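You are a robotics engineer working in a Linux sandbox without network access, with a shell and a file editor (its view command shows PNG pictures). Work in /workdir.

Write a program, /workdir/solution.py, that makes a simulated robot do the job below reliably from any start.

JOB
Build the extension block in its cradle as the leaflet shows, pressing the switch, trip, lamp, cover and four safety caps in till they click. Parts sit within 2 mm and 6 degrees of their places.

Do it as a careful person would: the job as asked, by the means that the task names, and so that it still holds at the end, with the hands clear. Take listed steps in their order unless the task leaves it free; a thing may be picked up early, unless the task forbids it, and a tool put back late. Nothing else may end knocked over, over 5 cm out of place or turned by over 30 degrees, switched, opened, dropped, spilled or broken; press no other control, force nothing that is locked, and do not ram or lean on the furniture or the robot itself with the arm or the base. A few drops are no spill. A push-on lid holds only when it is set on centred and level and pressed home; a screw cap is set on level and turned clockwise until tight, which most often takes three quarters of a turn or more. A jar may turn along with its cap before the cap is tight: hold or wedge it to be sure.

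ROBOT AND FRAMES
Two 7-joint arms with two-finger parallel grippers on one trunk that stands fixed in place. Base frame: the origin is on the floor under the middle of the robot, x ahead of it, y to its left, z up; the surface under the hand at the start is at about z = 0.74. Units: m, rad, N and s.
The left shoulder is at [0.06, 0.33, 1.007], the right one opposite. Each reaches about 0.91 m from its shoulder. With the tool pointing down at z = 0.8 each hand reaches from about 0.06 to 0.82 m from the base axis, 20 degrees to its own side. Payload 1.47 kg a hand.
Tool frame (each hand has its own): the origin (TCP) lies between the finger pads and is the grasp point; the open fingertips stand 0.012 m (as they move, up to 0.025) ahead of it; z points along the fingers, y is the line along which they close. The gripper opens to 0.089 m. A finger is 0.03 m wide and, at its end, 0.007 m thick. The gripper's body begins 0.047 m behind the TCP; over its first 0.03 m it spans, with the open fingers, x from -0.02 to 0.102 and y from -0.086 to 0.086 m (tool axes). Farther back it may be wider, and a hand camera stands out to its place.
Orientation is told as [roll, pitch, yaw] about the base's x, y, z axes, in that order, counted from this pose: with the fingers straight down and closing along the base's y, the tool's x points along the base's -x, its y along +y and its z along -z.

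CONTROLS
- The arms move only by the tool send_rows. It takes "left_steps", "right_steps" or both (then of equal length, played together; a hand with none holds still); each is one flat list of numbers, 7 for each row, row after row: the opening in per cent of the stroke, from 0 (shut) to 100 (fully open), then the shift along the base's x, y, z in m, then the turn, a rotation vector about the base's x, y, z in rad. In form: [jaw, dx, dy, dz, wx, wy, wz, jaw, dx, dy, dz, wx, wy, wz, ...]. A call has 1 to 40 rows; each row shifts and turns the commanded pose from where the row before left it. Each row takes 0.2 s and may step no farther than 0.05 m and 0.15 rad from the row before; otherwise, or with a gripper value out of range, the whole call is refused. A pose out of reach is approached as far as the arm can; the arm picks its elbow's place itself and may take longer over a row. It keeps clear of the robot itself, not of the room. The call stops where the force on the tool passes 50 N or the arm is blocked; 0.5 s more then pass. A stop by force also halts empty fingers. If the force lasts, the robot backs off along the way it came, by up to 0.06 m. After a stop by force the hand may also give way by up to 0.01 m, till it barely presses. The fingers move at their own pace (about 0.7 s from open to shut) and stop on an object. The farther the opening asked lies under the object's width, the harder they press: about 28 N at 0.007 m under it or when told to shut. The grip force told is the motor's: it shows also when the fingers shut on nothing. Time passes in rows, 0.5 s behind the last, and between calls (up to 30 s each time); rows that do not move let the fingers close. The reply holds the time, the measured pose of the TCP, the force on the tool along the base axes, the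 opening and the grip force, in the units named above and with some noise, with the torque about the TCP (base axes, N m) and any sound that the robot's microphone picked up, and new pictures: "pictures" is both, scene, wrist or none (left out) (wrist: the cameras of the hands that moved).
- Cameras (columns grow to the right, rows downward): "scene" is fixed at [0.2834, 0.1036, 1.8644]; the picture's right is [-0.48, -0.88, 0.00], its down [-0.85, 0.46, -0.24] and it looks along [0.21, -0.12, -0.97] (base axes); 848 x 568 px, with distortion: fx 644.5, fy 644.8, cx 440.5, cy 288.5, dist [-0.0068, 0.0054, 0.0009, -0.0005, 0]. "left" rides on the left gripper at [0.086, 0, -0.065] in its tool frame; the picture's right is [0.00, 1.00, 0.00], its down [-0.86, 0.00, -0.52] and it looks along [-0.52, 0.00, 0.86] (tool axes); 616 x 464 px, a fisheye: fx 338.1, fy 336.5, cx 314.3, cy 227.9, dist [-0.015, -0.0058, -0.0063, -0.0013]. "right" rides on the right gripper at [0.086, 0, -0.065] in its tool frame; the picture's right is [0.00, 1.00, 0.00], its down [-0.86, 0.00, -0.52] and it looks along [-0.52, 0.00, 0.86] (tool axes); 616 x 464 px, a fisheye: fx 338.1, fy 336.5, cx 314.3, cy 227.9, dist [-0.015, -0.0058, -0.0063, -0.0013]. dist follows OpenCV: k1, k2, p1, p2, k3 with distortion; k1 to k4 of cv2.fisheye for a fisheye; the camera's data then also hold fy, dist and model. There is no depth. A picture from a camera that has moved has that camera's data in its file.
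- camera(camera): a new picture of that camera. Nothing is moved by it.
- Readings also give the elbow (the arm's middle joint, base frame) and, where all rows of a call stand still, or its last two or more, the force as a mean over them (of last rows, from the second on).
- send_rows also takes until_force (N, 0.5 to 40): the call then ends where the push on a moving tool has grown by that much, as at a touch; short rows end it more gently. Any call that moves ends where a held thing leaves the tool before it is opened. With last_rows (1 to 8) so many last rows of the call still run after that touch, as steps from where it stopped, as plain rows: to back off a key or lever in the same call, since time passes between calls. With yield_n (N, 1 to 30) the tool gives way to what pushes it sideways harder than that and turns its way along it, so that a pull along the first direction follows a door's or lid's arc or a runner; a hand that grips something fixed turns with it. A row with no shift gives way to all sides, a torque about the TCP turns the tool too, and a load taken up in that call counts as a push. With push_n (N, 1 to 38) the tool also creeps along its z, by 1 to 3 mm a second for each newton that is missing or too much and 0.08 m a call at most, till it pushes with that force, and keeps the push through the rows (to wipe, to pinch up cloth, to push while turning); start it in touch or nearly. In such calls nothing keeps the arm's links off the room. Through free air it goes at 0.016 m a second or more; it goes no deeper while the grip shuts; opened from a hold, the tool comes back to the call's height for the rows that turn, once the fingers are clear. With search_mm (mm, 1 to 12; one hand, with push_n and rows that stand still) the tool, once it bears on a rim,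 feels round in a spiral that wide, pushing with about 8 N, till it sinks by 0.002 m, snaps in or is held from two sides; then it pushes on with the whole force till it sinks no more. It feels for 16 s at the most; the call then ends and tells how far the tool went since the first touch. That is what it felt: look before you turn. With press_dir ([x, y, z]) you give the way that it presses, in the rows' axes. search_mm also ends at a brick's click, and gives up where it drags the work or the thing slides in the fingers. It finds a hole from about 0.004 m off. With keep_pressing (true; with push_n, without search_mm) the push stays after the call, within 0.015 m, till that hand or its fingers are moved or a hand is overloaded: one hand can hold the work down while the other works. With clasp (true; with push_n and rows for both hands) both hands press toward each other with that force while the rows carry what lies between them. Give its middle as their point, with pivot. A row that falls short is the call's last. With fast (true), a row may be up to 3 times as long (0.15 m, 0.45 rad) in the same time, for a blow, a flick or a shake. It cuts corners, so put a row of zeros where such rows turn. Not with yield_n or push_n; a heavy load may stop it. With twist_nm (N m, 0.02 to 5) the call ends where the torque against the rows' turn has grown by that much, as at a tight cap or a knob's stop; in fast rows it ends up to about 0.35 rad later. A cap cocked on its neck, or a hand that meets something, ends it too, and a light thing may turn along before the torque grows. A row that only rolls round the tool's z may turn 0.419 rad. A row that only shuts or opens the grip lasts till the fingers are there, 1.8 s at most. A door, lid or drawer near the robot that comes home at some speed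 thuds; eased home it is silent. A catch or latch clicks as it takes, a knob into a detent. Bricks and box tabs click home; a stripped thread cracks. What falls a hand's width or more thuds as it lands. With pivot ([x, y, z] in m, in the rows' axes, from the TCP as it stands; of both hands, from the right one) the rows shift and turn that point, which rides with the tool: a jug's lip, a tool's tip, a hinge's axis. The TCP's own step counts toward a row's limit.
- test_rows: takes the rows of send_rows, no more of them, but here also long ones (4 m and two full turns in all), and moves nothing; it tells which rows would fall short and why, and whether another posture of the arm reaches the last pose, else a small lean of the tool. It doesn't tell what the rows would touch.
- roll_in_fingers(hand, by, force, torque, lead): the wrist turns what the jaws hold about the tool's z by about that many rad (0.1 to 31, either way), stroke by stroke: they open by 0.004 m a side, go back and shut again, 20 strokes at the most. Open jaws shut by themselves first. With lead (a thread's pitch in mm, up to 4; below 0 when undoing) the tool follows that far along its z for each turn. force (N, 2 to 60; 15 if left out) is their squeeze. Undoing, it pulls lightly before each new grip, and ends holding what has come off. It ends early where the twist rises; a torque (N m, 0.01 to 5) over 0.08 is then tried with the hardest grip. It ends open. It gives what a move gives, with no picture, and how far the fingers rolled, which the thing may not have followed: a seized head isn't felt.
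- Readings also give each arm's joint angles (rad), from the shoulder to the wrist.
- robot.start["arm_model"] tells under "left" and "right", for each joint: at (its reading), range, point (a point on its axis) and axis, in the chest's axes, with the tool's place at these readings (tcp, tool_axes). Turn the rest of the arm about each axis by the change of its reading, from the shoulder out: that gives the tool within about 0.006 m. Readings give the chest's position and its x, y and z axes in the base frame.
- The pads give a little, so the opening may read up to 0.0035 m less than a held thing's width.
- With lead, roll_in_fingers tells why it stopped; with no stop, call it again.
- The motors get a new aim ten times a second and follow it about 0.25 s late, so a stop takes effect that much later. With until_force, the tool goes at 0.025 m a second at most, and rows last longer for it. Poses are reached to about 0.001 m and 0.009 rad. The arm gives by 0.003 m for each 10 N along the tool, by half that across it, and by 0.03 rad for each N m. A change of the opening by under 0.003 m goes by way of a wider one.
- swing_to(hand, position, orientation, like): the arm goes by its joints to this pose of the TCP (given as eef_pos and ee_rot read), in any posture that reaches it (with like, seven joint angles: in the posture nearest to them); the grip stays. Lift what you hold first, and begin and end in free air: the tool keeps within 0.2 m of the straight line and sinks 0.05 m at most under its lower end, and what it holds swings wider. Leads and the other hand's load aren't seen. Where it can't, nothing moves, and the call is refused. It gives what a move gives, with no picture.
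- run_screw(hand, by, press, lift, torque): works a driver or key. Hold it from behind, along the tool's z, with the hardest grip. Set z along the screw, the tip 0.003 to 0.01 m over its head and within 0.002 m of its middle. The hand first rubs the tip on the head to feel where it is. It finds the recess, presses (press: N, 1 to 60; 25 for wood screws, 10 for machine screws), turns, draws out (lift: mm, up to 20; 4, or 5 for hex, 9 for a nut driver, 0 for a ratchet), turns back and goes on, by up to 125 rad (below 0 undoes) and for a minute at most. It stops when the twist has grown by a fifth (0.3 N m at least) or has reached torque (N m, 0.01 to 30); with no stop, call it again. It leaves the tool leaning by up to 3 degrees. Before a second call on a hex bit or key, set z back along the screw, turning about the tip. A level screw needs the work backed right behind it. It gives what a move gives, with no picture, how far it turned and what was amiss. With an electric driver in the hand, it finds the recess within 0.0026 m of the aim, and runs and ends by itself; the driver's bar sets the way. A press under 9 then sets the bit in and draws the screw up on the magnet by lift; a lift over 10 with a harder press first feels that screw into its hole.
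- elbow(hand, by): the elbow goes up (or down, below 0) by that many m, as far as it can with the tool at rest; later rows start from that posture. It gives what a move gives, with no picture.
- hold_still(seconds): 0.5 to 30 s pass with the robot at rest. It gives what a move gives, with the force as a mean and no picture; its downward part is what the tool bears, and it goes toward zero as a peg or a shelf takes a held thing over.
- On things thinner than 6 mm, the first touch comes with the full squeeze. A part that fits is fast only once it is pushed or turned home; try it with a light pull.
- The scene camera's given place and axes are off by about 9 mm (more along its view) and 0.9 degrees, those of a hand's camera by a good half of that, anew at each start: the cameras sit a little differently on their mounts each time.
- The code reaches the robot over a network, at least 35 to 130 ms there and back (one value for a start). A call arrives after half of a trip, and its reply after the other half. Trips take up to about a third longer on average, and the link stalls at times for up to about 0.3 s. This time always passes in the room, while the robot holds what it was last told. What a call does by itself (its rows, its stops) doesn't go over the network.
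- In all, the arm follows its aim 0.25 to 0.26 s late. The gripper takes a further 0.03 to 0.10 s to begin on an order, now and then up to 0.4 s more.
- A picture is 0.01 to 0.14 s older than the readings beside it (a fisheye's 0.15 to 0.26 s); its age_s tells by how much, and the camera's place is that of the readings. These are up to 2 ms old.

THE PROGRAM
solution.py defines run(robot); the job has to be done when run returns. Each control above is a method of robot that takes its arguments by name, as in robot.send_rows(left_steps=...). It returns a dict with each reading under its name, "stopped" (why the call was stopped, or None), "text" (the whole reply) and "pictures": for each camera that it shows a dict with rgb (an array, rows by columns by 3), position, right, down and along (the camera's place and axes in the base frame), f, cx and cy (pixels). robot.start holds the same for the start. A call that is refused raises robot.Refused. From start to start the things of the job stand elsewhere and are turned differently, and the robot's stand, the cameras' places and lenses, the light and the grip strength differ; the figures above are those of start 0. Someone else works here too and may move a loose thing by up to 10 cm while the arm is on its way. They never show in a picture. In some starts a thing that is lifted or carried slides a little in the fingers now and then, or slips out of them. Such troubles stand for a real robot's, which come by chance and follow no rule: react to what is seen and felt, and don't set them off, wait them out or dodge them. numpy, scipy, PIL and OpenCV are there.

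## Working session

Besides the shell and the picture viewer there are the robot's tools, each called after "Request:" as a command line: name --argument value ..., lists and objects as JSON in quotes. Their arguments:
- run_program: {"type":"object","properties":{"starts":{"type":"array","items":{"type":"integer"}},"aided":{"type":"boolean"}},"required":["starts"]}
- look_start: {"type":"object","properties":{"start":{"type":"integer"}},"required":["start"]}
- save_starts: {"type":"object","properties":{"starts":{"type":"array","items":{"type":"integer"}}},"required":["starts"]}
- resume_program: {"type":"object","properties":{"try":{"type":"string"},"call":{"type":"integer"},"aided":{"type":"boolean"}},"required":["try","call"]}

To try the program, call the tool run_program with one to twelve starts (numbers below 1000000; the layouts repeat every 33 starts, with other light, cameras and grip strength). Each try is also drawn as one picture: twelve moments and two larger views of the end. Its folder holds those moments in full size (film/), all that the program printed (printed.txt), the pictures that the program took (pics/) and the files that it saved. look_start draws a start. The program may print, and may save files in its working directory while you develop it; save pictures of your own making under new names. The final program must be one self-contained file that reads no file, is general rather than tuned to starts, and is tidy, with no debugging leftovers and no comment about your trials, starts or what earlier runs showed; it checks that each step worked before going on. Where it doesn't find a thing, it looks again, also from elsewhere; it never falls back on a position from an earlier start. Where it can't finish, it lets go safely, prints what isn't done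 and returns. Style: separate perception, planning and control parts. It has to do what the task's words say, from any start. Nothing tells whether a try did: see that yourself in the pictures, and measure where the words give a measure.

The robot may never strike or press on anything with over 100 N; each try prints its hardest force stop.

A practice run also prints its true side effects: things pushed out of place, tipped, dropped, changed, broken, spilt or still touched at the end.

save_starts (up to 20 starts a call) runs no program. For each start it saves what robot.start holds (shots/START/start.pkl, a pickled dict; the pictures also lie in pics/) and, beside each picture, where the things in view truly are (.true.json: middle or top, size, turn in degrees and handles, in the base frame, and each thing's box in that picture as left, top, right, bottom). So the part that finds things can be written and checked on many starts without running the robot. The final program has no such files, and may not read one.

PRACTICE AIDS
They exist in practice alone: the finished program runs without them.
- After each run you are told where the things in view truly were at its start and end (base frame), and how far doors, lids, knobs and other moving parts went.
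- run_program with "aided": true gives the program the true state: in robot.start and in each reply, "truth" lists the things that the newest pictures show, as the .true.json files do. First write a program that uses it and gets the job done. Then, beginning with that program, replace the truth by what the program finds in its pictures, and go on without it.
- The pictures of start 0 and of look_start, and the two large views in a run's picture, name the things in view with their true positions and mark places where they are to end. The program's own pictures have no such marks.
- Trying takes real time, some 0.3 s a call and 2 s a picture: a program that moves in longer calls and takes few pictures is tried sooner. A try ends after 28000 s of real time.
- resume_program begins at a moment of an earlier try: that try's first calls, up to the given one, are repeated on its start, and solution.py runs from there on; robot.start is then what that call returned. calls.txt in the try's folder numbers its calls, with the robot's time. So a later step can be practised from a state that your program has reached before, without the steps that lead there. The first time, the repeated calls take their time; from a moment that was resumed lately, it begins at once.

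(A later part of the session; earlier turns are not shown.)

```bash
cd /workdir && cat src/30_view.py src/35_colour.py src/40_fit.py
```

```text
# ======================================================================================
# Perception: pictures, and fitting shapes to their edges
# ======================================================================================

NOMINAL_MOUNT = pose_of(turn([-0.4257, -0.4255, 1.5276]), (0.0863, 0, -0.0646))


def sample(image, pixels):
    """Bilinear samples of an image at an array of (column, row) places."""
    flat = pixels.reshape(-1, 2).astype(np.float32)
    count = len(flat)
    flat = np.resize(flat, (count // 1024 + 1, 1024, 2))
    values = cv2.remap(image, flat, None, cv2.INTER_LINEAR, borderMode=cv2.BORDER_REPLICATE)
    return values.reshape(-1, *image.shape[2:])[:count].reshape(*pixels.shape[:-1], *image.shape[2:])


class Lens:
    """The equidistant fisheye model of a hand camera."""

    def __init__(self, picture):
        self.focal = np.array([picture["f"], picture.get("fy", picture["f"])], np.float32)
        self.centre = np.array([picture["cx"], picture["cy"]], np.float32)
        self.terms = np.array([*picture["dist"][3::-1], 1.0], np.float32)
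        self.size = np.array(picture["rgb"].shape[1::-1])

    def project(self, points):
        off_axis = np.hypot(points[..., 0], points[..., 1]) + 1e-12
        angle = np.minimum(np.arctan2(off_axis, points[..., 2]), 1.3)
        return points[..., :2] * (angle * np.polyval(self.terms, angle ** 2) / off_axis)[..., None] \
            * self.focal + self.centre

    def rays(self, pixels):
        flat = (pixels - self.centre) / self.focal
        bent = norm(flat) + 1e-12
        angle = bent
        for _ in range(6):
            angle = bent / np.polyval(self.terms, angle ** 2)
        return np.concatenate([flat * (np.sin(angle) / bent)[..., None], np.cos(angle)[..., None]], axis=-1)

    def covers(self, pixels, margin=3):
        inside = ((pixels > margin) & (pixels < self.size - 1 - margin)).all(axis=-1)
        return inside & (norm((pixels - self.centre) / self.focal) < 0.96)


class View:
    """One picture of a hand camera, with the tool's pose and opening at that moment."""

    def __init__(self, picture, tool, opening, mount):
        self.lens = Lens(picture)
        self.rgb = np.asarray(picture["rgb"], np.uint8)
        self.smooth = cv2.GaussianBlur(np.log(self.rgb + np.float32(20)), (0, 0), 0.6)
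        self.tool, self.opening = tool, opening
        self.set_mount(mount)

    def set_mount(self, mount):
        self.camera = self.tool @ mount
        self.eye = self.camera[:3, 3]

    def project(self, points):
        camera = self.camera.astype(points.dtype)
        return self.lens.project((points - camera[:3, 3]) @ camera[:3, :3])

    def rays(self, pixels):
        return self.lens.rays(pixels) @ self.camera[:3, :3].T

    def on_level(self, rays, height):
        """Where rays meet a level plane."""
        return self.eye + rays * ((height - self.eye[2]) / np.minimum(rays[..., 2:], -1e-3))

    def fingers(self):
        return [(FINGER, self.tool @ pose) for pose in finger_poses(self.opening)]

    def hidden(self, points, blockers):
        """Which points lie behind one of the (shape, pose) blockers."""
        hidden = np.zeros(len(points), bool)
        sights = unit(points - self.eye)
        for shape, pose in blockers:
            towards = apply(pose, shape.middle) - self.eye
            near = np.flatnonzero((sights @ towards) ** 2 > towards @ towards - shape.size @ shape.size / 4)
            if len(near):
                back = inverse(pose)
                hidden[near] |= shape.crosses(apply(back, self.eye), apply(back, points[near]))
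        return hidden


class Edges:
    """The edges of a posed shape that one view shows, and how far the picture's edges lie off."""

    def __init__(self, view, shape, pose, blockers=(), outline_only=False):
        self.view, self.shape = view, shape
        eye = apply(inverse(pose), view.eye)
        sights = unit(eye - shape.edge_points)
        facing = np.einsum("nkj,nj->nk", shape.edge_normals, sights) > 0
        rim = facing[:, 0] != facing[:, 1]
        keep = rim if outline_only else np.where(shape.edge_smooth, rim, facing.any(axis=1))
        keep = keep & (norm(np.cross(sights, shape.edge_tangents)) > 0.3)
        keep &= view.lens.covers(view.project(apply(pose, shape.edge_points)))
        index = np.flatnonzero(keep)
        if outline_only:
            aside = unit(np.cross(sights[index], shape.edge_tangents[index]))
            aside *= np.sign(np.sum(aside * shape.edge_normals[index].sum(axis=1), axis=1))[:, None]
            index = index[~shape.crosses(eye, shape.edge_points[index] + 0.6 * MM * aside, until=9.0)]
        else:
            index = index[~shape.crosses(eye, shape.edge_points[index] + 0.1 * MM * shape.edge_outward[index])]
        self.index = index[~view.hidden(apply(pose, shape.edge_points[index]), blockers)]

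    def keep(self, wanted):
        self.index = self.index[wanted]

    def locate(self, pose):
        """Places the edges in the picture. `rates` tells pixels outward per metre of shift."""
        shape, index, view = self.shape, self.index, self.view
        self.points = apply(pose, shape.edge_points[index])
        pixels = view.project(self.points + 1e-4 * np.vstack([np.zeros(3), np.eye(3)])[:, None])
        self.pixels = pixels[0]
        slopes = (pixels[1:] - pixels[0]) / 1e-4
        self.along = unit(np.einsum("jnk,nj->nk", slopes, shape.edge_tangents[index] @ pose[:3, :3].T))
        across = self.along[:, ::-1] * (1, -1)
        rates = np.einsum("jnk,nk->nj", slopes, across)
        outward = shape.edge_normals[index].sum(axis=1) @ pose[:3, :3].T
        signs = np.where(np.sum(rates * outward, axis=1) < 0, -1.0, 1.0)[:, None]
        self.across, self.rates = across * signs, rates * signs

    def _profiles(self, image, offsets):
        lines = self.pixels[:, None] + offsets[:, None] * self.across[:, None]
        sides = np.array([-1.2, 0, 1.2])[:, None, None, None] * self.along[:, None]
        return sample(image, lines + sides).mean(axis=0)

    def match_outline(self, likeness, reach):
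        """Finds where a map of the shape's colours falls off, within `reach` pixels."""
        band = 4
        offsets = np.arange(-reach - band, reach + band + 1.0)
        sums = np.cumsum(self._profiles(likeness, offsets), axis=1)
        inside = (sums[:, band:-band] - sums[:, :-2 * band]) / band
        outside = (sums[:, 2 * band:] - sums[:, band:-band]) / band
        places = offsets[band:-band] + 0.5
        self._choose(np.maximum(inside - outside, 0), places, reach)
        self.weights = np.clip((self.strengths - 0.15) / 0.4, 0, 1)

    def match_contrast(self, reach):
        """Finds the nearest clear change of colour, within `reach` pixels."""
        offsets = np.arange(-reach - 1, reach + 1.01, 0.5)
        profiles = self._profiles(self.view.smooth, offsets)
        self._choose(norm(profiles[:, 2:] - profiles[:, :-2]), offsets[1:-1], 0.8 * reach)
        self.weights = np.clip((self.strengths - 0.015) / 0.06, 0, 1)

    def _choose(self, response, places, spread):
        middle = response[:, 1:-1]
        peaks = (middle >= response[:, :-2]) & (middle > response[:, 2:])
        best = np.argmax(peaks * np.sqrt(middle) * np.exp(-0.5 * (places[1:-1] / spread) ** 2), axis=1)
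        rows = np.arange(len(best))
        before, peak, after = (response[rows, best + k] for k in range(3))
        bend = np.minimum(before - 2 * peak + after, -1e-9)
        self.misses = places[best + 1] + (places[1] - places[0]) * np.clip(0.5 * (before - after) / bend, -1, 1)
        self.strengths = peak * peaks[rows, best]

    def found(self, tolerance):
        """For each edge point, from 0 to 1: how surely the picture shows it in place."""
        return self.weights * np.exp(-(self.misses / tolerance) ** 2)

    def slopes(self, centre):
        """Change of each edge's place per shift of the shape and turn about the centre."""
        return np.hstack([self.rates, np.cross(self.points - centre, self.rates)])


def robust_solve(slopes, misses, weights, scale, stiffness, pull=0.0):
    """Least squares that ignores outliers, with a spring of that stiffness towards `pull`."""
    step = np.zeros(slopes.shape[1])
    spring = stiffness @ (step + pull)
    for width in (3 * scale, 1.5 * scale, scale, scale):
        share = weights / (1 + ((misses - slopes @ step) / width) ** 2) ** 2 / scale ** 2
        step = np.linalg.solve(slopes.T @ (slopes * share[:, None]) + stiffness, slopes.T @ (share * misses) + spring)
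    return step


def turned_spring(stiffness, frame):
    """A spring that is given in the axes of a frame."""
    axes = np.kron(np.eye(2), frame[:3, :3])
    return axes @ stiffness @ axes.T


def stiffness_of(shift, angle):
    """Spring for a pose that is known to about that shift and angle (numbers or triples)."""
    return np.diag(1 / np.r_[np.broadcast_to(shift, 3), np.broadcast_to(angle, 3)] ** 2)


# ======================================================================================
# Perception: what each pixel's colour speaks for
# ======================================================================================

# Each colour lit, shaded and with a sheen: means and spreads of 100 log of red/green, blue/green and brightness.
PALETTE = {
    MAT: [(-19, -11, 461, 3, 3, 20), (-17, -11, 425, 4, 4, 25)],
    WOOD: [(13, -23, 468, 3, 4, 19), (15, -25, 420, 8, 6, 26)],
    PAD: [(0, -1, 420, 3, 3, 16)],
    BLUE: [(-31, 32, 442, 6, 4, 31), (-34, 33, 411, 10, 7, 29)],
    BLACK: [(4, -5, 405, 5, 6, 18), (3, -7, 376, 6, 5, 23)],
    SLATE: [(-2, 1, 472, 3, 2, 15), (0, -2, 406, 5, 5, 37)],
    GREY: [(-2, 1, 499, 2, 2, 20), (0, -2, 454, 5, 4, 29)],
    WHITE: [(1, -4, 535, 2, 3, 17), (3, -7, 478, 5, 5, 29)],
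    ORANGE: [(53, -62, 471, 5, 11, 20), (56, -73, 445, 6, 10, 22), (36, -24, 495, 7, 12, 22)],
    BRASS: [(19, -49, 490, 5, 9, 18), (21, -53, 433, 7, 15, 27)],
    YELLOW: [(22, -97, 470, 5, 28, 23), (24, -91, 434, 6, 29, 30)],
    RED: [(86, -10, 457, 15, 4, 18), (81, -12, 415, 18, 4, 23), (48, -3, 470, 12, 4, 28)],
    GREEN: [(-74, -47, 470, 11, 5, 18), (-56, -45, 407, 23, 7, 30)],
    HOLE: [(-2, 1, 428, 4, 3, 37), (5, -8, 361, 7, 8, 36)],
}


def balanced_colours(view):
    """Planes of each pixel's hues and brightness, less the cast that the mat and the board show."""
    colours = view.smooth @ (np.array([[3, 0, 1], [-3, -3, 1], [0, 3, 1]], np.float32) * 100 / 3)
    means, spreads = np.split(np.array([PALETTE[MAT][0], PALETTE[WOOD][0]], np.float32), 2, axis=1)
    misses, cast = colours[::6, ::6].reshape(-1, 1, 3) - means, np.zeros(3, np.float32)
    for width in (3, 2, 1.5):
        weights = np.exp(-0.5 * norm((misses - cast) / spreads / width) ** 2)[..., None] / spreads ** 2 + 1e-12
        cast = np.sum(weights * misses, axis=(0, 1)) / weights.sum(axis=(0, 1))
    return cv2.split(colours - cast)


def colour_density(planes, colour):
    """How common each pixel's look is for a colour; 1 is as common as for a thing of any colour."""
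    density = 0
    for look in PALETTE[colour]:
        squared = sum(np.square(plane - mean) / (5 * spread ** 2) for plane, mean, spread in zip(planes, look, look[3:]))
        density += 33000 / math.prod(look[3:]) / np.square(np.square(1 + squared))
    return density


class Evidence:
    """For each pixel of a view and each colour: from -1 (the ground shows) to 1 (that colour does).

    It is 0 where the view is blocked by the hand, the board's edge or a thing that is known already."""

    def __init__(self, view, shell=None):
        self.view, self.shell, self.blockers = view, shell, []
        coarse = np.mgrid[:view.lens.size[0]:2, :view.lens.size[1]:2].T + 0.5
        self.rays = view.rays(coarse).astype(np.float32)
        colours = balanced_colours(view)
        mat, wood = colour_density(colours, MAT), colour_density(colours, WOOD)
        ground = mat + wood
        if shell is not None:
            level = apply(inverse(shell), view.on_level(self.rays, shell[2, 3]))
            self.board = self._grown(BOARD_SLAB.covers(level), 0)
            ground += colour_density(colours, PAD) * self._grown(BOARD_PAD.covers(level), 3)
            ground += colour_density(colours, BLUE) * self._grown(self._outline(SHELL_BULK, shell), 5)
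        self.maps = np.zeros((NOT_GROUND + 1, *ground.shape), np.int8)
        self.maps[MAT] = 100 * (ground - 1) / (ground + 1)
        self.maps[NOT_GROUND] = -self.maps[MAT]
        self.maps[WOOD] = 100 * (wood - mat) / (wood + mat + 1)
        for colour in range(BLUE, NOT_GROUND):
            density = colour_density(colours, colour)
            self.maps[colour] = 100 * (density - ground - 0.5) / (density + ground + 1)
        self.open = self._grown(view.lens.covers(coarse), 0)
        self.blank(jaws(view.tool, view.opening), 3)

    def _outline(self, shape, pose):
        return self.view.hidden(self.view.eye + self.rays.reshape(-1, 3), [(shape, pose)]).reshape(self.rays.shape[:2])

    def _grown(self, coarse, margin):
        fine = cv2.resize(coarse.astype(np.uint8), self.view.lens.size.tolist(), interpolation=cv2.INTER_NEAREST)
        return cv2.dilate(fine, np.ones((2 * margin + 1, 2 * margin + 1), np.uint8)) > 0

    def blank(self, bodies, margin=2):
        """Rules out where known things show, save where a vivid thing of another colour lies before them."""
        vivid = self.maps[VIVID].max(axis=0).astype(np.int16)
        for shape, pose in bodies:
            foreign = (vivid > 60) & (vivid - self.maps[shape.colours].max(axis=0) > 80)
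            foreign = cv2.dilate(cv2.erode(foreign.astype(np.uint8), np.ones((3, 3))), np.ones((9, 9))) > 0
            self.open &= foreign | ~self._grown(self._outline(shape, pose), margin)
        self.maps *= self.open

    def at(self, points, colours):
        """The evidence at the places where points are seen, and whether those are open to view."""
        column, row = np.moveaxis(np.clip(self.view.project(points) + 0.5, 0, self.view.lens.size - 1).astype(int), -1, 0)
        open_to_view = self.open[row, column]
        if self.shell is not None:
            low = self.board[row, column] & (points[..., 2] < self.shell[2, 3])
            open_to_view[low] &= BOARD_SLAB.covers(apply(inverse(self.shell), points[low]))
        return self.maps[colours, row, column] * open_to_view / np.float32(100), open_to_view

    def likeness(self, shape):
        """A map from 0 to 1 of the colours of a shape."""
        return self.maps[shape.colours].max(axis=0) / np.float32(200) + np.float32(0.5)


# ======================================================================================
# Perception: exact poses
# ======================================================================================

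FREE = stiffness_of(0.01, 0.3)
LEVEL = stiffness_of((0.02, 0.02, 1e-4), (1e-3, 1e-3, 0.5))
PLANAR = stiffness_of((0.02, 0.02, 1e-6), (1e-5, 1e-5, 0.1))
UNROLLED = stiffness_of(0.01, (0.01, 0.3, 0.3))
IN_HAND = stiffness_of((0.002, 0.0006, 0.002), (0.02, 0.06, 0.02))
NEAR_SEAT = stiffness_of(0.0015, 0.06)
COARSE_TO_FINE = (9, 6, 4, 2.5, 2, 1.5)
FINE = (3, 2, 1.5, 1.5)
EDGE_SHARE = 0.15
SIGHT_RANGE = 0.42


def matched_edges(sight, shape, pose, reach, outline=False):
    """A shape's edges in one sight, matched by colour from afar or by contrast from near."""
    outline = outline or reach > 3
    edges = Edges(sight.view, shape, pose, sight.blockers, outline)
    edges.keep(sight.at(apply(pose, shape.edge_points[edges.index]), MAT)[1])
    edges.locate(pose)
    if outline:
        edges.match_outline(sight.likeness(shape), reach)
    else:
        edges.match_contrast(reach)
    return edges


def refine(sights, shape, pose, stiffness, reaches=COARSE_TO_FINE):
    """Fits a pose to the edges in the sights; a spring ties it to where it began."""
    centred = pose_of(position=shape.middle)
    start = pose = pose @ centred
    for reach in reaches:
        matches = [matched_edges(sight, shape, pose @ inverse(centred), reach) for sight in sights]
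        pose = nudged(pose, robust_solve(
            np.vstack([edges.slopes(pose[:3, 3]) for edges in matches]), np.concatenate([e.misses for e in matches]),
            EDGE_SHARE * np.concatenate([e.weights for e in matches]), max(0.5, reach / 4), stiffness, step_between(pose, start)))
    return pose @ inverse(centred)


def coverage(sights, kind, poses, stride=1):
    """For each pose: the pixels that speak for it less those against, and all its pixels in view."""
    points, colours, areas = kind.aspects
    points, colours, inside = points[:, ::stride], colours[:, ::stride], kind.INSIDE // stride
    poses = poses.astype(np.float32)
    net, seen = np.zeros((2, len(poses)))
    centres = apply_all(poses, kind.shape.middle[None])[:, 0]
    for sight in sights:
        view = sight.view
        ways = view.eye - centres
        near = np.flatnonzero((-ways @ view.camera[:3, 2] > 0.6 * norm(ways) - kind.shape.radius)
                              & (norm(ways) < SIGHT_RANGE + kind.shape.radius))
        aspect = np.argmax((ways[near, None] @ poses[near, :3, :3])[:, 0] @ kind.DIRECTIONS.T, axis=1)
        evidence, open_to_view = sight.at(apply_all(poses[near], points[aspect]), colours[aspect])
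        pixels = areas[aspect] * (view.lens.focal[0] / norm(ways[near])) ** 2
        net[near] += pixels * (evidence[:, :inside].mean(axis=1) - evidence[:, inside:].clip(0).mean(axis=1))
        seen[near] += pixels * open_to_view[:, :inside].mean(axis=1)
    return net, seen


class Sighting(Part):
    """A pose of a part, with how well the sights bear it out."""

    def __init__(self, sights, kind, pose):
        super().__init__(kind, pose)
        (net,), (self.seen,) = coverage(sights, kind, pose[None])
        self.fill = net / max(self.seen, 1)
        outline, self.rim = self._support([matched_edges(s, kind.shape, pose, 3, outline=True) for s in sights], 2.5)
        creases, self.sharp = self._support([matched_edges(s, kind.shape, pose, 2) for s in sights], 1.0)
        self.edges = 8 * outline + 12 * creases
        self.merit = net + self.edges

    def _support(self, matches, tolerance):
        """The length in pixels of the edges that were found in place, and their share."""
        lengths = np.concatenate([self.kind.shape.pitch * norm(edges.rates) for edges in matches])
        found = lengths @ np.concatenate([edges.found(tolerance) for edges in matches])
        return found, found / (lengths.sum() + 10)

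    def rank(self):
        return self.merit

    @property
    def quality(self):
        return self.rim * self.sharp * np.clip(self.fill / 0.45, 0, 1) * self.seen / (self.seen + 400)

    @property
    def traced(self):
        """From 0 to 2: how much of its outline and creases shows, which holds in the shade too."""
        return self.rim + self.sharp

    @property
    def trust(self):
        """Above 1 for a thing that is really there."""
        return min(self.seen / 200, self.fill / 0.15, self.rim / 0.3, self.sharp / 0.3, self.traced / 0.9)


def calibrate(views, shell):
    """Fits a hand camera's mount, and the shell's pose, to views of the shell and the fingers."""
    mount, start = NOMINAL_MOUNT, shell
    sights = [Evidence(view) for view in views]
    wobbles = np.zeros((len(views), 6))
    springs = [stiffness_of(0.01, 0.015), stiffness_of((0.05, 0.05, 3e-4), (1e-4, 1e-4, 0.1))]
    springs = np.diag(np.concatenate([np.diag(s) for s in springs + [stiffness_of(3e-4, 0.002)] * len(views)]))
    for reach in (30, 20, 12, 8, 4, 2.5, 2, 1.5, 1.5):
        slopes, matches = [], []
        for k, sight in enumerate(sights):
            view = sight.view
            view.set_mount(mount)
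            to_tool = np.kron(np.eye(2), view.tool[:3, :3])
            for _, pose in view.fingers() if reach < 3 else ():
                matches.append(Edges(view, FINGER, pose))
                matches[-1].locate(pose)
                matches[-1].match_contrast(reach)
                slopes.append(np.pad(-matches[-1].slopes(view.eye) @ to_tool, ((0, 0), (0, len(springs) - 6))))
            view.set_mount(inverse(view.tool) @ nudged(view.camera, wobbles[k]))
            matches.append(matched_edges(sight, SHELL, shell, reach))
            by_camera = -matches[-1].slopes(view.eye)
            slopes.append(np.hstack([by_camera @ to_tool, matches[-1].slopes(shell[:3, 3]),
                                     np.kron(np.eye(len(views))[k], by_camera)]))
        misses, weights = np.concatenate([e.misses for e in matches]), np.concatenate([e.weights for e in matches])
        pull = np.r_[step_between(mount, NOMINAL_MOUNT), step_between(shell, start), -wobbles.ravel()]
        step = robust_solve(np.vstack(slopes), misses, 0.1 * weights, max(0.5, reach / 4), springs, pull)
        mount, shell = nudged(mount, step[:6]), nudged(shell, step[6:12])
        wobbles += step[12:].reshape(-1, 6)
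    return mount, shell, np.mean(np.abs(misses[weights > 0.5]) < 0.7)
```

```bash
cd /workdir && cat src/45_search.py src/50_arm.py src/55_bench.py
```

```text
# ======================================================================================
# Perception: finding things
# ======================================================================================

WORK_AREA = ((0.26, -0.62), (0.97, 0.62))


def ground_level(shell, points):
    """The height of the board or the table under points."""
    if shell is None:
        return np.full(points.shape[:-1], BOARD_TOP)
    return np.where(BOARD_SLAB.covers(apply(inverse(shell), points)), shell[2, 3], TABLE_TOP)


class Finder:
    """Searches a few sights for the things that lie on the bench."""

    CELL = 0.003

    def __init__(self, sights, shell):
        self.sights, self.shell = sights, shell
        self.random = np.random.default_rng(0)

    def blank(self, bodies):
        for sight in self.sights:
            sight.blank(bodies)

    def consensus(self, area, colours, height):
        """A grid of points that high over the ground, and the share of the sights that see these colours there."""
        points = np.mgrid[area[0][0]:area[1][0]:self.CELL, area[0][1]:area[1][1]:self.CELL, 0:1][..., 0].transpose(1, 2, 0)
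        points = points.astype(np.float32)
        points[..., 2] = ground_level(self.shell, points) + height
        sums, weights = np.zeros((2, *points.shape[:2]))
        for sight in self.sights:
            evidence, open_to_view = sight.at(points, np.array(colours)[:, None, None])
            weight = open_to_view * (0.25 / norm(points - sight.view.eye)) ** 4
            sums += weight * evidence.max(axis=0).clip(0)
            weights += weight
        return points, sums / (weights + 0.03)

    def _seeds(self, kind, area, count):
        """Places where the colours of a kind stand out."""
        points, values = self.consensus(area, [c for c in kind.shape.colours if c != HOLE], 0.007)
        spacing = int(max(0.009, 0.12 * kind.shape.size.max()) / self.CELL)
        blur = 0.28 * np.median(kind.shape.size) / self.CELL
        values = cv2.GaussianBlur(values, (0, 0), blur) - cv2.GaussianBlur(values, (0, 0), 4 * blur)
        peaks = (values == cv2.dilate(values, np.ones((2 * spacing + 1,) * 2))) & (values > 0.04)
        return points[peaks][np.argsort(-values[peaks])][:count]

    def climb(self, kind, poses, scales, level, tries=24, stride=1):
        """Improves each pose by random steps of shrinking size, along the ground or in every way."""
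        shape = kind.shape
        arms = np.sqrt(shape.size @ shape.size - shape.size ** 2) / 2
        spread = np.r_[0.002 + 0.08 * shape.size, 0.005 / arms]
        for scale in scales:
            steps = self.random.normal(size=(len(poses), tries, 6)) * spread * scale
            steps *= self.random.random(steps.shape) < 0.6
            steps[:, 0] = 0
            steps = steps.reshape(len(poses), -1, 3) @ np.swapaxes(poses[:, :3, :3], 1, 2)
            steps = steps.reshape(-1, 6) * ((1, 1, 0, 0, 0, 1) if level else 1)
            trials = np.repeat(poses, tries, axis=0)
            centres = apply_all(trials, shape.middle[None])[:, 0]
            trials[:, :3, :3] = Rotation.from_rotvec(steps[:, 3:]).as_matrix() @ trials[:, :3, :3]
            trials[:, :3, 3] = centres + steps[:, :3] - trials[:, :3, :3] @ shape.middle
            net = coverage(self.sights, kind, trials, stride)[0].reshape(len(poses), tries)
            poses = trials.reshape(len(poses), tries, 4, 4)[np.arange(len(poses)), net.argmax(axis=1)]
        return poses, net.max(axis=1)

    def _guesses(self, kind, seeds, sectors):
        """For each seed and way of lying, the best turn within each of some sectors."""
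        count = sectors * math.ceil(np.clip(kind.shape.size.max() / 0.003, 12, 48) / sectors)
        poses = np.array([shifted(turned_copies(rest, count), (*seed[:2], ground_level(self.shell, seed)))
                          for seed in seeds for rest in kind.rests]).reshape(-1, count // sectors, 4, 4)
        net = coverage(self.sights, kind, poses.reshape(-1, 4, 4), stride=3)[0].reshape(poses.shape[:2])
        return poses[np.arange(len(poses)), net.argmax(axis=1)]

    def spot(self, kind, area, count):
        """Rough poses of a kind at the likeliest few places of an area."""
        seeds = self._seeds(kind, area, 60)
        if len(seeds) == 0:
            return []
        poses = self._guesses(kind, seeds, 2).reshape(len(seeds), -1, 4, 4)
        for scales, level, places, each in (((1.5, 1), True, 30, 4), ((2, 1.5, 1, 0.7), True, 16, 2), ((1, 0.7, 0.5), False, 16, 1)):
            moved, net = self.climb(kind, poses.reshape(-1, 4, 4), scales, level, stride=3)
            net = net.reshape(poses.shape[:2])
            kept = np.argsort(-net.max(axis=1))[:places, None]
            kept = kept, np.argsort(-net[kept[:, 0]], axis=1)[:, :each]
            poses, net = moved.reshape(poses.shape)[kept], net[kept]
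        found = []
        for pose in poses[net > 0]:
            if not any(kind.overlaps(other, pose) for other in found):
                found.append(pose)
        return found[:count]

    def _showing(self, kind, pose):
        return [sight for sight in self.sights if coverage([sight], kind, pose[None])[1][0] > 20] or self.sights

    def fit(self, kind, pose, reaches=COARSE_TO_FINE[1:]):
        """The sighting nearest to a rough pose."""
        sights = self._showing(kind, pose)
        return Sighting(sights, kind, refine(sights, kind.shape, pose, FREE, reaches))

    def settle(self, free):
        """A sighting made to lie level on the ground, unless the part clearly leans on something."""
        kind, sights = free.kind, self._showing(free.kind, free.pose)
        level = shifted(kind.nearest_rest(free.pose), (*free.centre[:2], ground_level(self.shell, free.centre)))
        if kind.slender:
            rolled = [about(free.centre, turn(roll * free.pose[:3, 0])) @ free.pose for roll in np.linspace(-0.9, 0.9, 11)]
            rolled = [refine(sights, kind.shape, pose, turned_spring(UNROLLED, pose), (4, *FINE)) for pose in rolled]
            free = max((Sighting(sights, kind, pose) for pose in rolled), key=Sighting.rank)
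            free = max(free, self.fit(kind, free.pose, FINE), key=Sighting.rank)
        level = Sighting(sights, kind, refine(sights, kind.shape, level, LEVEL, FINE))
        apart = norm(apply(level.pose, kind.shape.corners) - apply(free.pose, kind.shape.corners)).max()
        if level.merit > free.merit * (0.74 if kind.slender else 0.9 if apart < 0.003 else 0.98):
            return level
        free.pose = shifted(free.pose, Z * max(0, TABLE_TOP - apply(free.pose, kind.shape.corners)[:, 2].min()))
        return free

    def _fit_best(self, kind, poses, count):
        """Sightings from those poses that have enough colour for them and differ in attitude."""
        net, rivals = coverage(self.sights, kind, np.array(poses))[0], []
        for k in np.argsort(-net):
            if net[k] >= net.max() - 0.4 * abs(net.max()) and all(kind.offset(poses[k], r)[1] > 0.25 for r in rivals):
                rivals.append(poses[k])
        return [self.fit(kind, rival) for rival in rivals[:count]]

    def examine(self, kind, pose):
        """Tries every way of lying at the place of a rough pose; gives the best sighting."""
        level = self._guesses(kind, [kind.centre(pose)], 4)
        level = self.climb(kind, level, (1.5, 1, 0.7, 0.5, 0.4, 0.3), level=True, stride=2)[0]
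        loose = self.climb(kind, np.array([pose, *level]), (1, 1, 0.7, 0.7, 0.5, 0.4, 0.3, 0.2), level=False, stride=2)[0]
        return self.confirm(max(self._fit_best(kind, [pose, *level, *loose], 8), key=Sighting.rank))

    def identify(self, part, radius):
        """The best sighting of a part at or near the place where it was last, or None."""
        kind, place = part.kind, part.centre[:2]
        others = [pose for pose in self.spot(kind, (place - radius, place + radius), 2) if kind.offset(pose, part.pose)[0] > 0.006]
        sightings = [self.examine(kind, pose) for pose in (part.pose, *others)]
        sightings = [s for s in sightings if s.trust > 1 and norm(s.centre[:2] - place) < 1.5 * radius]
        return max(sightings, key=Sighting.rank, default=None)

    def confirm(self, sighting):
        """The best of a sighting and those attitudes that look much like it."""
        others = self._fit_best(sighting.kind, [sighting.pose @ flip for flip in sighting.kind.lookalikes], 8)
        return self.settle(max(sighting, *others, key=Sighting.rank))

    def take_stock(self, wanted, area=WORK_AREA):
        """Sightings of the kinds in a list, big ones first; what is found hides what is behind it."""
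        wanted, found = list(wanted), []
        for least_skin in (0.02, 0.003, 0, 0):
            kinds = [kind for kind in KINDS if kind in wanted and kind.shape.skin_areas.sum() > least_skin]
            rivals = [self.fit(kind, pose) for kind in kinds for pose in self.spot(kind, area, wanted.count(kind) + 3)]
            for rival in sorted(rivals, key=lambda sighting: -sighting.quality):
                if rival.kind in wanted and rival.trust > 0.6 \
                        and coverage(self.sights, rival.kind, rival.pose[None])[1][0] > 0.5 * rival.seen:
                    sighting = self.examine(rival.kind, rival.pose)
                    if sighting.trust > 1:
                        wanted.remove(sighting.kind)
                        found.append(sighting)
                        self.blank([sighting.body])
        return found

    def find_held(self, kind, pose, tool):
        """A part in the fingers, which may have slid between the pads. It lies in their shade, so edges alone count."""
        def fitted(slide, reaches):
            start = tool @ pose_of(turn(Y * slide[2]), (slide[0], 0, slide[1])) @ inverse(tool) @ pose
            return Sighting(self.sights, kind, refine(self.sights, kind.shape, start, turned_spring(IN_HAND, tool), reaches))

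        unmoved = fitted((0, 0, 0), FINE)
        slides = [(0, 0, 0), *(np.vstack([np.eye(3), -np.eye(3)]) * (0.005, 0.005, 0.25))]
        slid = [fitted(slide, COARSE_TO_FINE) for slide in slides] + [fitted((0, drop, 0), FINE) for drop in (0.0025, 0.0045, 0.0065)]
        best = max(slid, key=lambda sighting: sighting.edges)
        return best if best.edges > 1.2 * unmoved.edges else unmoved

    def _hide_behind(self, bodies):
        for sight in self.sights:
            sight.blockers = bodies

    def find_seated(self, kind, pose, surroundings):
        """A part at or near its seat, where other things hide some of it."""
        self._hide_behind(surroundings)
        return Sighting(self.sights, kind, refine(self.sights, kind.shape, pose, NEAR_SEAT, FINE))

    def follow(self, shape, pose, surroundings):
        """A big level thing that may have shifted: its pose, how many of its edge points were found, and their share."""
        def fitted(start):
            fit = refine(self.sights, shape, start, PLANAR, FINE)
            found = np.concatenate([matched_edges(sight, shape, fit, 2).found(1.0) for sight in self.sights])
            return fit, found.sum(), found.sum() / (len(found) + 1)

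        self._hide_behind(surroundings)
        fits = [fitted(pose)]
        if fits[0][2] < 0.62:
            rough = refine(self.sights, shape, pose, PLANAR, (20, 12, 8, 4))
            fits += [fitted(shifted(rough, 0.0013 * way)) for way in (0, X, -X, Y, -Y)]
        return max(fits, key=lambda fit: fit[1])

    def clutter(self):
        """Points on top of whatever else lies about, such as cords and plugs."""
        points, taken = [], True
        for height in (0.004, 0.014):
            grid, share = self.consensus(WORK_AREA, [NOT_GROUND], height)
            taken = taken & (cv2.morphologyEx(share, cv2.MORPH_OPEN, np.ones((2, 2))) > 0.6)
            points.append(grid[taken] + height * Z)
        return np.vstack(points)

    def find_shell(self):
        """The shell lies near the front edge of the board, which tells its two ends apart."""
        pose = self.find_upright(SHELL_KIND, pose_of(position=BOARD_TOP * Z), np.arange(0.36, 0.76, 0.02),
                                 np.arange(-0.36, 0.37, 0.04), np.arange(20) * np.pi / 20)
        behind = np.mgrid[-0.35:0.35:0.01, 0.07:0.17:0.01, 0:1].reshape(3, -1).T
        return max(pose @ SHELL_KIND.twins, key=lambda twin: sum(s.at(apply(twin, behind), WOOD)[0].sum() for s in self.sights))

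    def find_upright(self, kind, frame, x, y, yaws):
        """The best level pose of a big thing, from a grid of places and turns in a frame."""
        poses = np.array([frame @ pose_of(rotation, (*place, 0)) for rotation in map(turn, np.outer(yaws, Z))
                          for place in itertools.product(x, y)])
        poses = poses[np.argsort(-coverage(self.sights, kind, poses)[0])[:8]]
        poses, net = self.climb(kind, poses, (1, 1, 0.7, 0.5, 0.4, 0.3), level=True)
        return poses[np.argmax(net)]

    def find_leaflet(self):
        """The leaflet stands behind the board and faces it."""
        pose = self.find_upright(LEAFLET_KIND, shifted(self.shell, Z * (TABLE_TOP - BOARD_TOP)),
                                 np.arange(-0.3, 0.3, 0.03), np.arange(0.19, 0.36, 0.01), np.arange(-0.2, 0.21, 0.05))
        return refine(self.sights, LEAFLET, pose, LEVEL, (25, 15, 9, 6, 4))


# ======================================================================================
# Planning: what an arm can reach
# ======================================================================================

TOOL_DOWN = np.diag([-1.0, 1.0, -1.0])


class Arm:
    """Kinematics of one arm, from the model that the robot gives at the start."""

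    EASY_POSTURE = np.array([0, 0.3, 0, 1.8, 0, 1.2, 0])
    STRETCHED_ELBOW = 0.45
    WRIST, REACH = 0.247, 0.725

    def __init__(self, start, side):
        model = start["arm_model"][side]
        chest = pose_of(np.transpose(start["chest axes"]), start["chest position"])
        self.readings = np.array(model["at"])
        self.points = apply(chest, np.array(model["point"]))
        self.axes = unit(np.array(model["axis"])) @ chest[:3, :3].T
        self.tool = tool_pose(start, side)
        self.limits = np.array(model["range"])
        self.limits[3, 0] = self.STRETCHED_ELBOW
        self.shoulder = self.points[0]
        self.outward = np.sign(self.shoulder[1])

    def forward(self, joints):
        """The tool's pose, and a point on each joint's axis with that axis."""
        rotation, shift = np.eye(3), np.zeros(3)
        points, axes = np.empty((7, 3)), np.empty((7, 3))
        for k, change in enumerate(joints - self.readings):
            points[k], axes[k] = rotation @ self.points[k] + shift, rotation @ self.axes[k]
            rotation = rotation @ turn(self.axes[k] * change)
            shift = points[k] - rotation @ self.points[k]
        return pose_of(rotation, shift) @ self.tool, points, axes

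    def posture(self, pose, near=None, margin=0.1):
        """Joint angles that reach a pose with room to spare (from `near` without a detour), or None."""
        wrist = pose[:3, 3] - self.WRIST * pose[:3, 2] - self.shoulder
        if not 0.1 < norm(wrist) < self.REACH:
            return None
        joints = self._first_guess(pose, wrist) if near is None else near.copy()
        pull = np.array([0, 0, 1.0, 0, 0.4, 0, 0]) if near is None else np.zeros(7)
        for count in range(40):
            tool, points, axes = self.forward(joints)
            miss = step_between(tool, pose) * (1, 1, 1, 0.25, 0.25, 0.25)
            if norm(miss) < 2e-4 and (count > 8 or near is not None):
                break
            slopes = np.vstack([np.cross(axes, tool[:3, 3] - points).T, 0.25 * axes.T])
            solver = slopes.T @ np.linalg.inv(slopes @ slopes.T + 1e-4 * np.eye(6))
            excess = joints - np.clip(joints, self.limits[:, 0] + 0.45, self.limits[:, 1] - 0.45)
            wish = -(0.5 * pull * joints + excess) * (count < 10 and near is None)
            change = solver @ (miss - slopes @ wish) + wish
            joints += change * min(1.0, 0.4 / np.abs(change).max())
            if near is None:
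                joints[6] = (joints[6] + np.pi) % (2 * np.pi) - np.pi
        else:
            return None
        inside = (joints > self.limits[:, 0] + margin) & (joints < self.limits[:, 1] - margin)
        return joints if inside.all() else None

    def _first_guess(self, pose, wrist):
        joints = self.EASY_POSTURE.copy()
        joints[0] = np.arctan2(wrist[1], wrist[0]) * self.axes[0, 2]
        tool, _, axes = self.forward(joints)
        aligned = pose_of(shortest_turn(tool[:3, 2], pose[:3, 2]) @ tool[:3, :3])
        joints[6] = turn_between(aligned, pose) @ pose[:3, 2] * np.sign(axes[6] @ tool[:3, 2])
        return joints

    def strain(self, tools):
        """A guess at how hard each pose is: a stretched arm, or the last joint near its stop."""
        wrists = tools[..., :3, 3] - self.WRIST * tools[..., :3, 2] - self.shoulder
        reach = norm(wrists)
        facing = np.einsum("...j,...jk->...k", wrists * (1, 1, 0), tools[..., :3, :2])
        from_stop = np.abs(np.arctan2(facing[..., 1], -facing[..., 0]))
        costs = (np.maximum(reach - 0.67, 0) / 0.04) ** 2 + 2 * np.maximum(1 - from_stop / 0.5, 0)
        return np.where(reach < self.REACH - 0.008, costs, np.inf)

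    def reaches(self, tool, *others):
        """Whether the arm takes a pose with its wrist well bent, and goes on from there to each of the others."""
        joints = self.posture(tool, margin=0.15)
        return joints is not None and abs(joints[5]) > 0.25 \
            and all(self.posture(other, near=joints) is not None for other in others)

    def attitudes(self, start, joints, goal, posture):
        """A function that blends one attitude into another the way round that the last joint can go."""
        roll = Z * (posture[6] - joints[6]) * np.sign(self.axes[6] @ self.tool[:3, 2])
        rest = turn_between(start, goal @ pose_of(turn(-roll)))
        return lambda share: turn(share * rest) @ start[:3, :3] @ turn(share * roll), norm(rest + start[:3, :3] @ roll)


def tool_pose(reply, side):
    attitude = Rotation.from_euler("xyz", reply[f"{side}_ee_rot"]).as_matrix()
    return pose_of(attitude @ TOOL_DOWN, reply[f"{side}_eef_pos"])


def attitude(yaw, pitch=0.0):
    """Tool attitude; at yaw 0 the camera is on the robot's side, and a pitch above 0 raises it."""
    return turn(yaw * Z) @ turn(pitch * Y) @ TOOL_DOWN


# ======================================================================================
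# Planning: the bench as far as it is known, and where there is room on it
# ======================================================================================

LEAST_SPARE = 0.004


class Bench:
    """All that has been found so far."""

    def __init__(self):
        self.shell = self.leaflet = None
        self.loose, self.seated, self.last_seen = [], [], {}
        self.clutter = np.empty((0, 3))

    def parts(self, but=()):
        """The bodies of the seated and the loose parts, but for some parts or seats."""
        skipped = set(map(id, but))
        return ([(kind.shape, self.shell @ seat) for kind, seat in self.seated if id(seat) not in skipped]
                + [part.body for part in self.loose if id(part) not in skipped])

    @property
    def covered(self):
        return any(kind is COVER_KIND for kind, _ in self.seated)

    def on_block(self):
        """The loose parts that lie in the shell or on it."""
        return [part for part in self.loose
                if SHELL_BULK.solids[0].covers(apply(inverse(self.shell) @ part.pose, part.kind.shape.corners)).any()]

    def seat(self, part, seat):
        self.loose.remove(part)
        self.seated.append((part.kind, seat))

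    def unseat(self, kind, seat):
        self.seated = [entry for entry in self.seated if entry[1] is not seat]
        self.loose.append(Part(kind, self.shell @ seat))

    def relief(self, but=(), also=()):
        fixtures = (BOARD, self.shell), (SHELL, self.shell), (LEAFLET, self.leaflet)
        return Relief([body for body in fixtures if body[1] is not None] + self.parts(but) + list(also), self.clutter)

    def lose(self, part):
        """A part no longer lies where it did."""
        self.loose.remove(part)
        self.last_seen[part.kind] = part.centre

    def missing(self):
        """The kinds of the parts whose places are not known."""
        known = [kind for kind, _ in self.seated] + [part.kind for part in self.loose]
        return [kind for kind in KINDS for _ in kind.seats[known.count(kind):]]


def jaw_clouds(cloud, openings, leads):
    """Points of both fingers or knuckles in the tool frame, for each of many openings."""
    one = cloud + np.stack([0 * openings, openings / 2, leads], axis=-1)[:, None]
    return np.concatenate([one, one * (-1, -1, 1)], axis=1).astype(np.float32)


def hand_cloud(opening, load=None):
    """Points all over a gripper and what it holds, in the tool frame."""
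    bodies = gripper(np.eye(4), opening) + ([load.body] if load else [])
    return np.vstack([apply(pose, shape.cloud) for shape, pose in bodies])


class Relief:
    """The height of the bench at every millimetre, with margins of several widths round all things."""

    def __init__(self, bodies=(), clutter=np.empty((0, 3)), floor=TABLE_TOP):
        self.heights = np.full(np.round(np.ptp(WORK_AREA, axis=0) / MM).astype(int), floor, np.float32)
        for shape, pose in bodies:
            for solid in shape.solids:
                self._add(solid, pose)
        self.tight = self._grown(1, 0.7)
        np.maximum.at(self.heights, self.cells(clutter), clutter[:, 2])
        self.snug, self.roomy, self.wide = self._grown(3, 1.2), self._grown(6, 2), self._grown(8, 6)

    def cells(self, points):
        cells = ((points[..., :2] - np.float32(WORK_AREA[0])) / MM + 0.5).astype(np.int32)
        return tuple(cells[..., k].clip(0, self.heights.shape[k] - 1) for k in range(2))

    def _add(self, solid, pose):
        rows, columns = self.cells(apply(pose, solid.corners))
        window = np.s_[rows.min():rows.max() + 1, columns.min():columns.max() + 1]
        x, y = (low + cells * MM for low, cells in zip(WORK_AREA[0], np.ogrid[window]))
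        top, bottom = np.inf, -np.inf
        for a, b, c, d in solid.planes @ inverse(pose):
            if c > -1e-7:
                top = np.minimum(top, -(a * x + b * y + d) / max(c, 1e-7))
            else:
                bottom = np.maximum(bottom, -(a * x + b * y + d) / c)
        self.heights[window] = np.maximum(self.heights[window], np.where(top >= bottom, top, 0))

    def _grown(self, aside, above):
        return cv2.dilate(self.heights, np.ones((2 * aside + 1, 2 * aside + 1), np.uint8)) + np.float32(above * MM)

    def _depths(self, tools, clouds, *layers):
        """How far the clouds at each pose reach down into each layer."""
        points = apply_all(tools.astype(np.float32), clouds.astype(np.float32))
        cells = self.cells(points)
        return [(layer[cells] - points[..., 2]).max(axis=1) for layer in layers]

    def lift(self, tools, cloud, aside=25, above=15):
        """How much higher each pose has to be for a cloud to pass well clear of everything."""
        return self._depths(tools, cloud, self._grown(aside, above))[0]

    def crowding(self, tools, widths, spare=LEAST_SPARE):
        """How tight the room is at each pose for jaws that open so much wider; infinite where they would touch."""
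        costs = np.zeros(len(tools))
        openings = widths + spare
        leads = np.maximum(fingertip_lead(widths), fingertip_lead(openings))
        for finger, knuckle, palm in ((FINGER_BULK.corners, KNUCKLE.corners, PALM.corners), (FINGER_BULK.cloud, KNUCKLE.cloud, PALM.cloud)):
            free = np.flatnonzero(np.isfinite(costs))
            for some in np.array_split(free, len(free) * len(finger) // 50000 + 1):
                fingers, knuckles = (jaw_clouds(cloud, openings[some], leads[some]) for cloud in (finger, knuckle))
                tight, snug, roomy = self._depths(tools[some], fingers, self.tight, self.snug, self.roomy)
                grazing, near = self._depths(tools[some], knuckles, self.snug, self.wide)
                body, = self._depths(tools[some], palm, self.wide)
                costs[some] = np.where(np.max([tight - MM, grazing, body], axis=0) > 0, np.inf,
                                       4 * tight.clip(0) / MM + 1.5 * (snug > 0) + 0.7 * (roomy > 0) + 0.4 * near.clip(0) / MM)
        return costs

    def slides(self, shape, start, end, shifts):
        """Those of the shifts for which a thing has a free way from its pose, and room in the pose in which it ends."""
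        core = shape.middle + (shape.cloud[::4] - shape.middle) * (1 - 0.003 / shape.size)
        for pose, share in [(end, 1), *((start, share) for share in np.linspace(0.04, 0.96, 24))]:
            poses = shifted(np.repeat(pose[None], len(shifts), axis=0), share * shifts)
            shifts = shifts[self._depths(poses, core, self.heights)[0] < 0.002]
        return shifts

    def free_spots(self, kind, rest, near):
        """For each of a dozen headings, the roomiest pose on the mat near a point."""
        room = MM * cv2.distanceTransform((self.heights < TABLE_TOP + MM).astype(np.uint8), cv2.DIST_L2, 3)
        places = np.mgrid[0.34:0.5:0.015, -0.3:0.3:0.015, TABLE_TOP:1].reshape(3, -1).T
        spots = []
        for pose in turned_copies(rest, 12):
            rooms = room[self.cells(apply(pose, kind.shape.cloud[::5]) + places[:, None])].min(axis=1)
            best = np.argmax(np.minimum(rooms, 0.06) - 0.15 * norm(places[:, :2] - near) - (rooms < 0.012))
            if rooms[best] >= 0.012:
                spots.append(shifted(pose, places[best]))
        return spots
```

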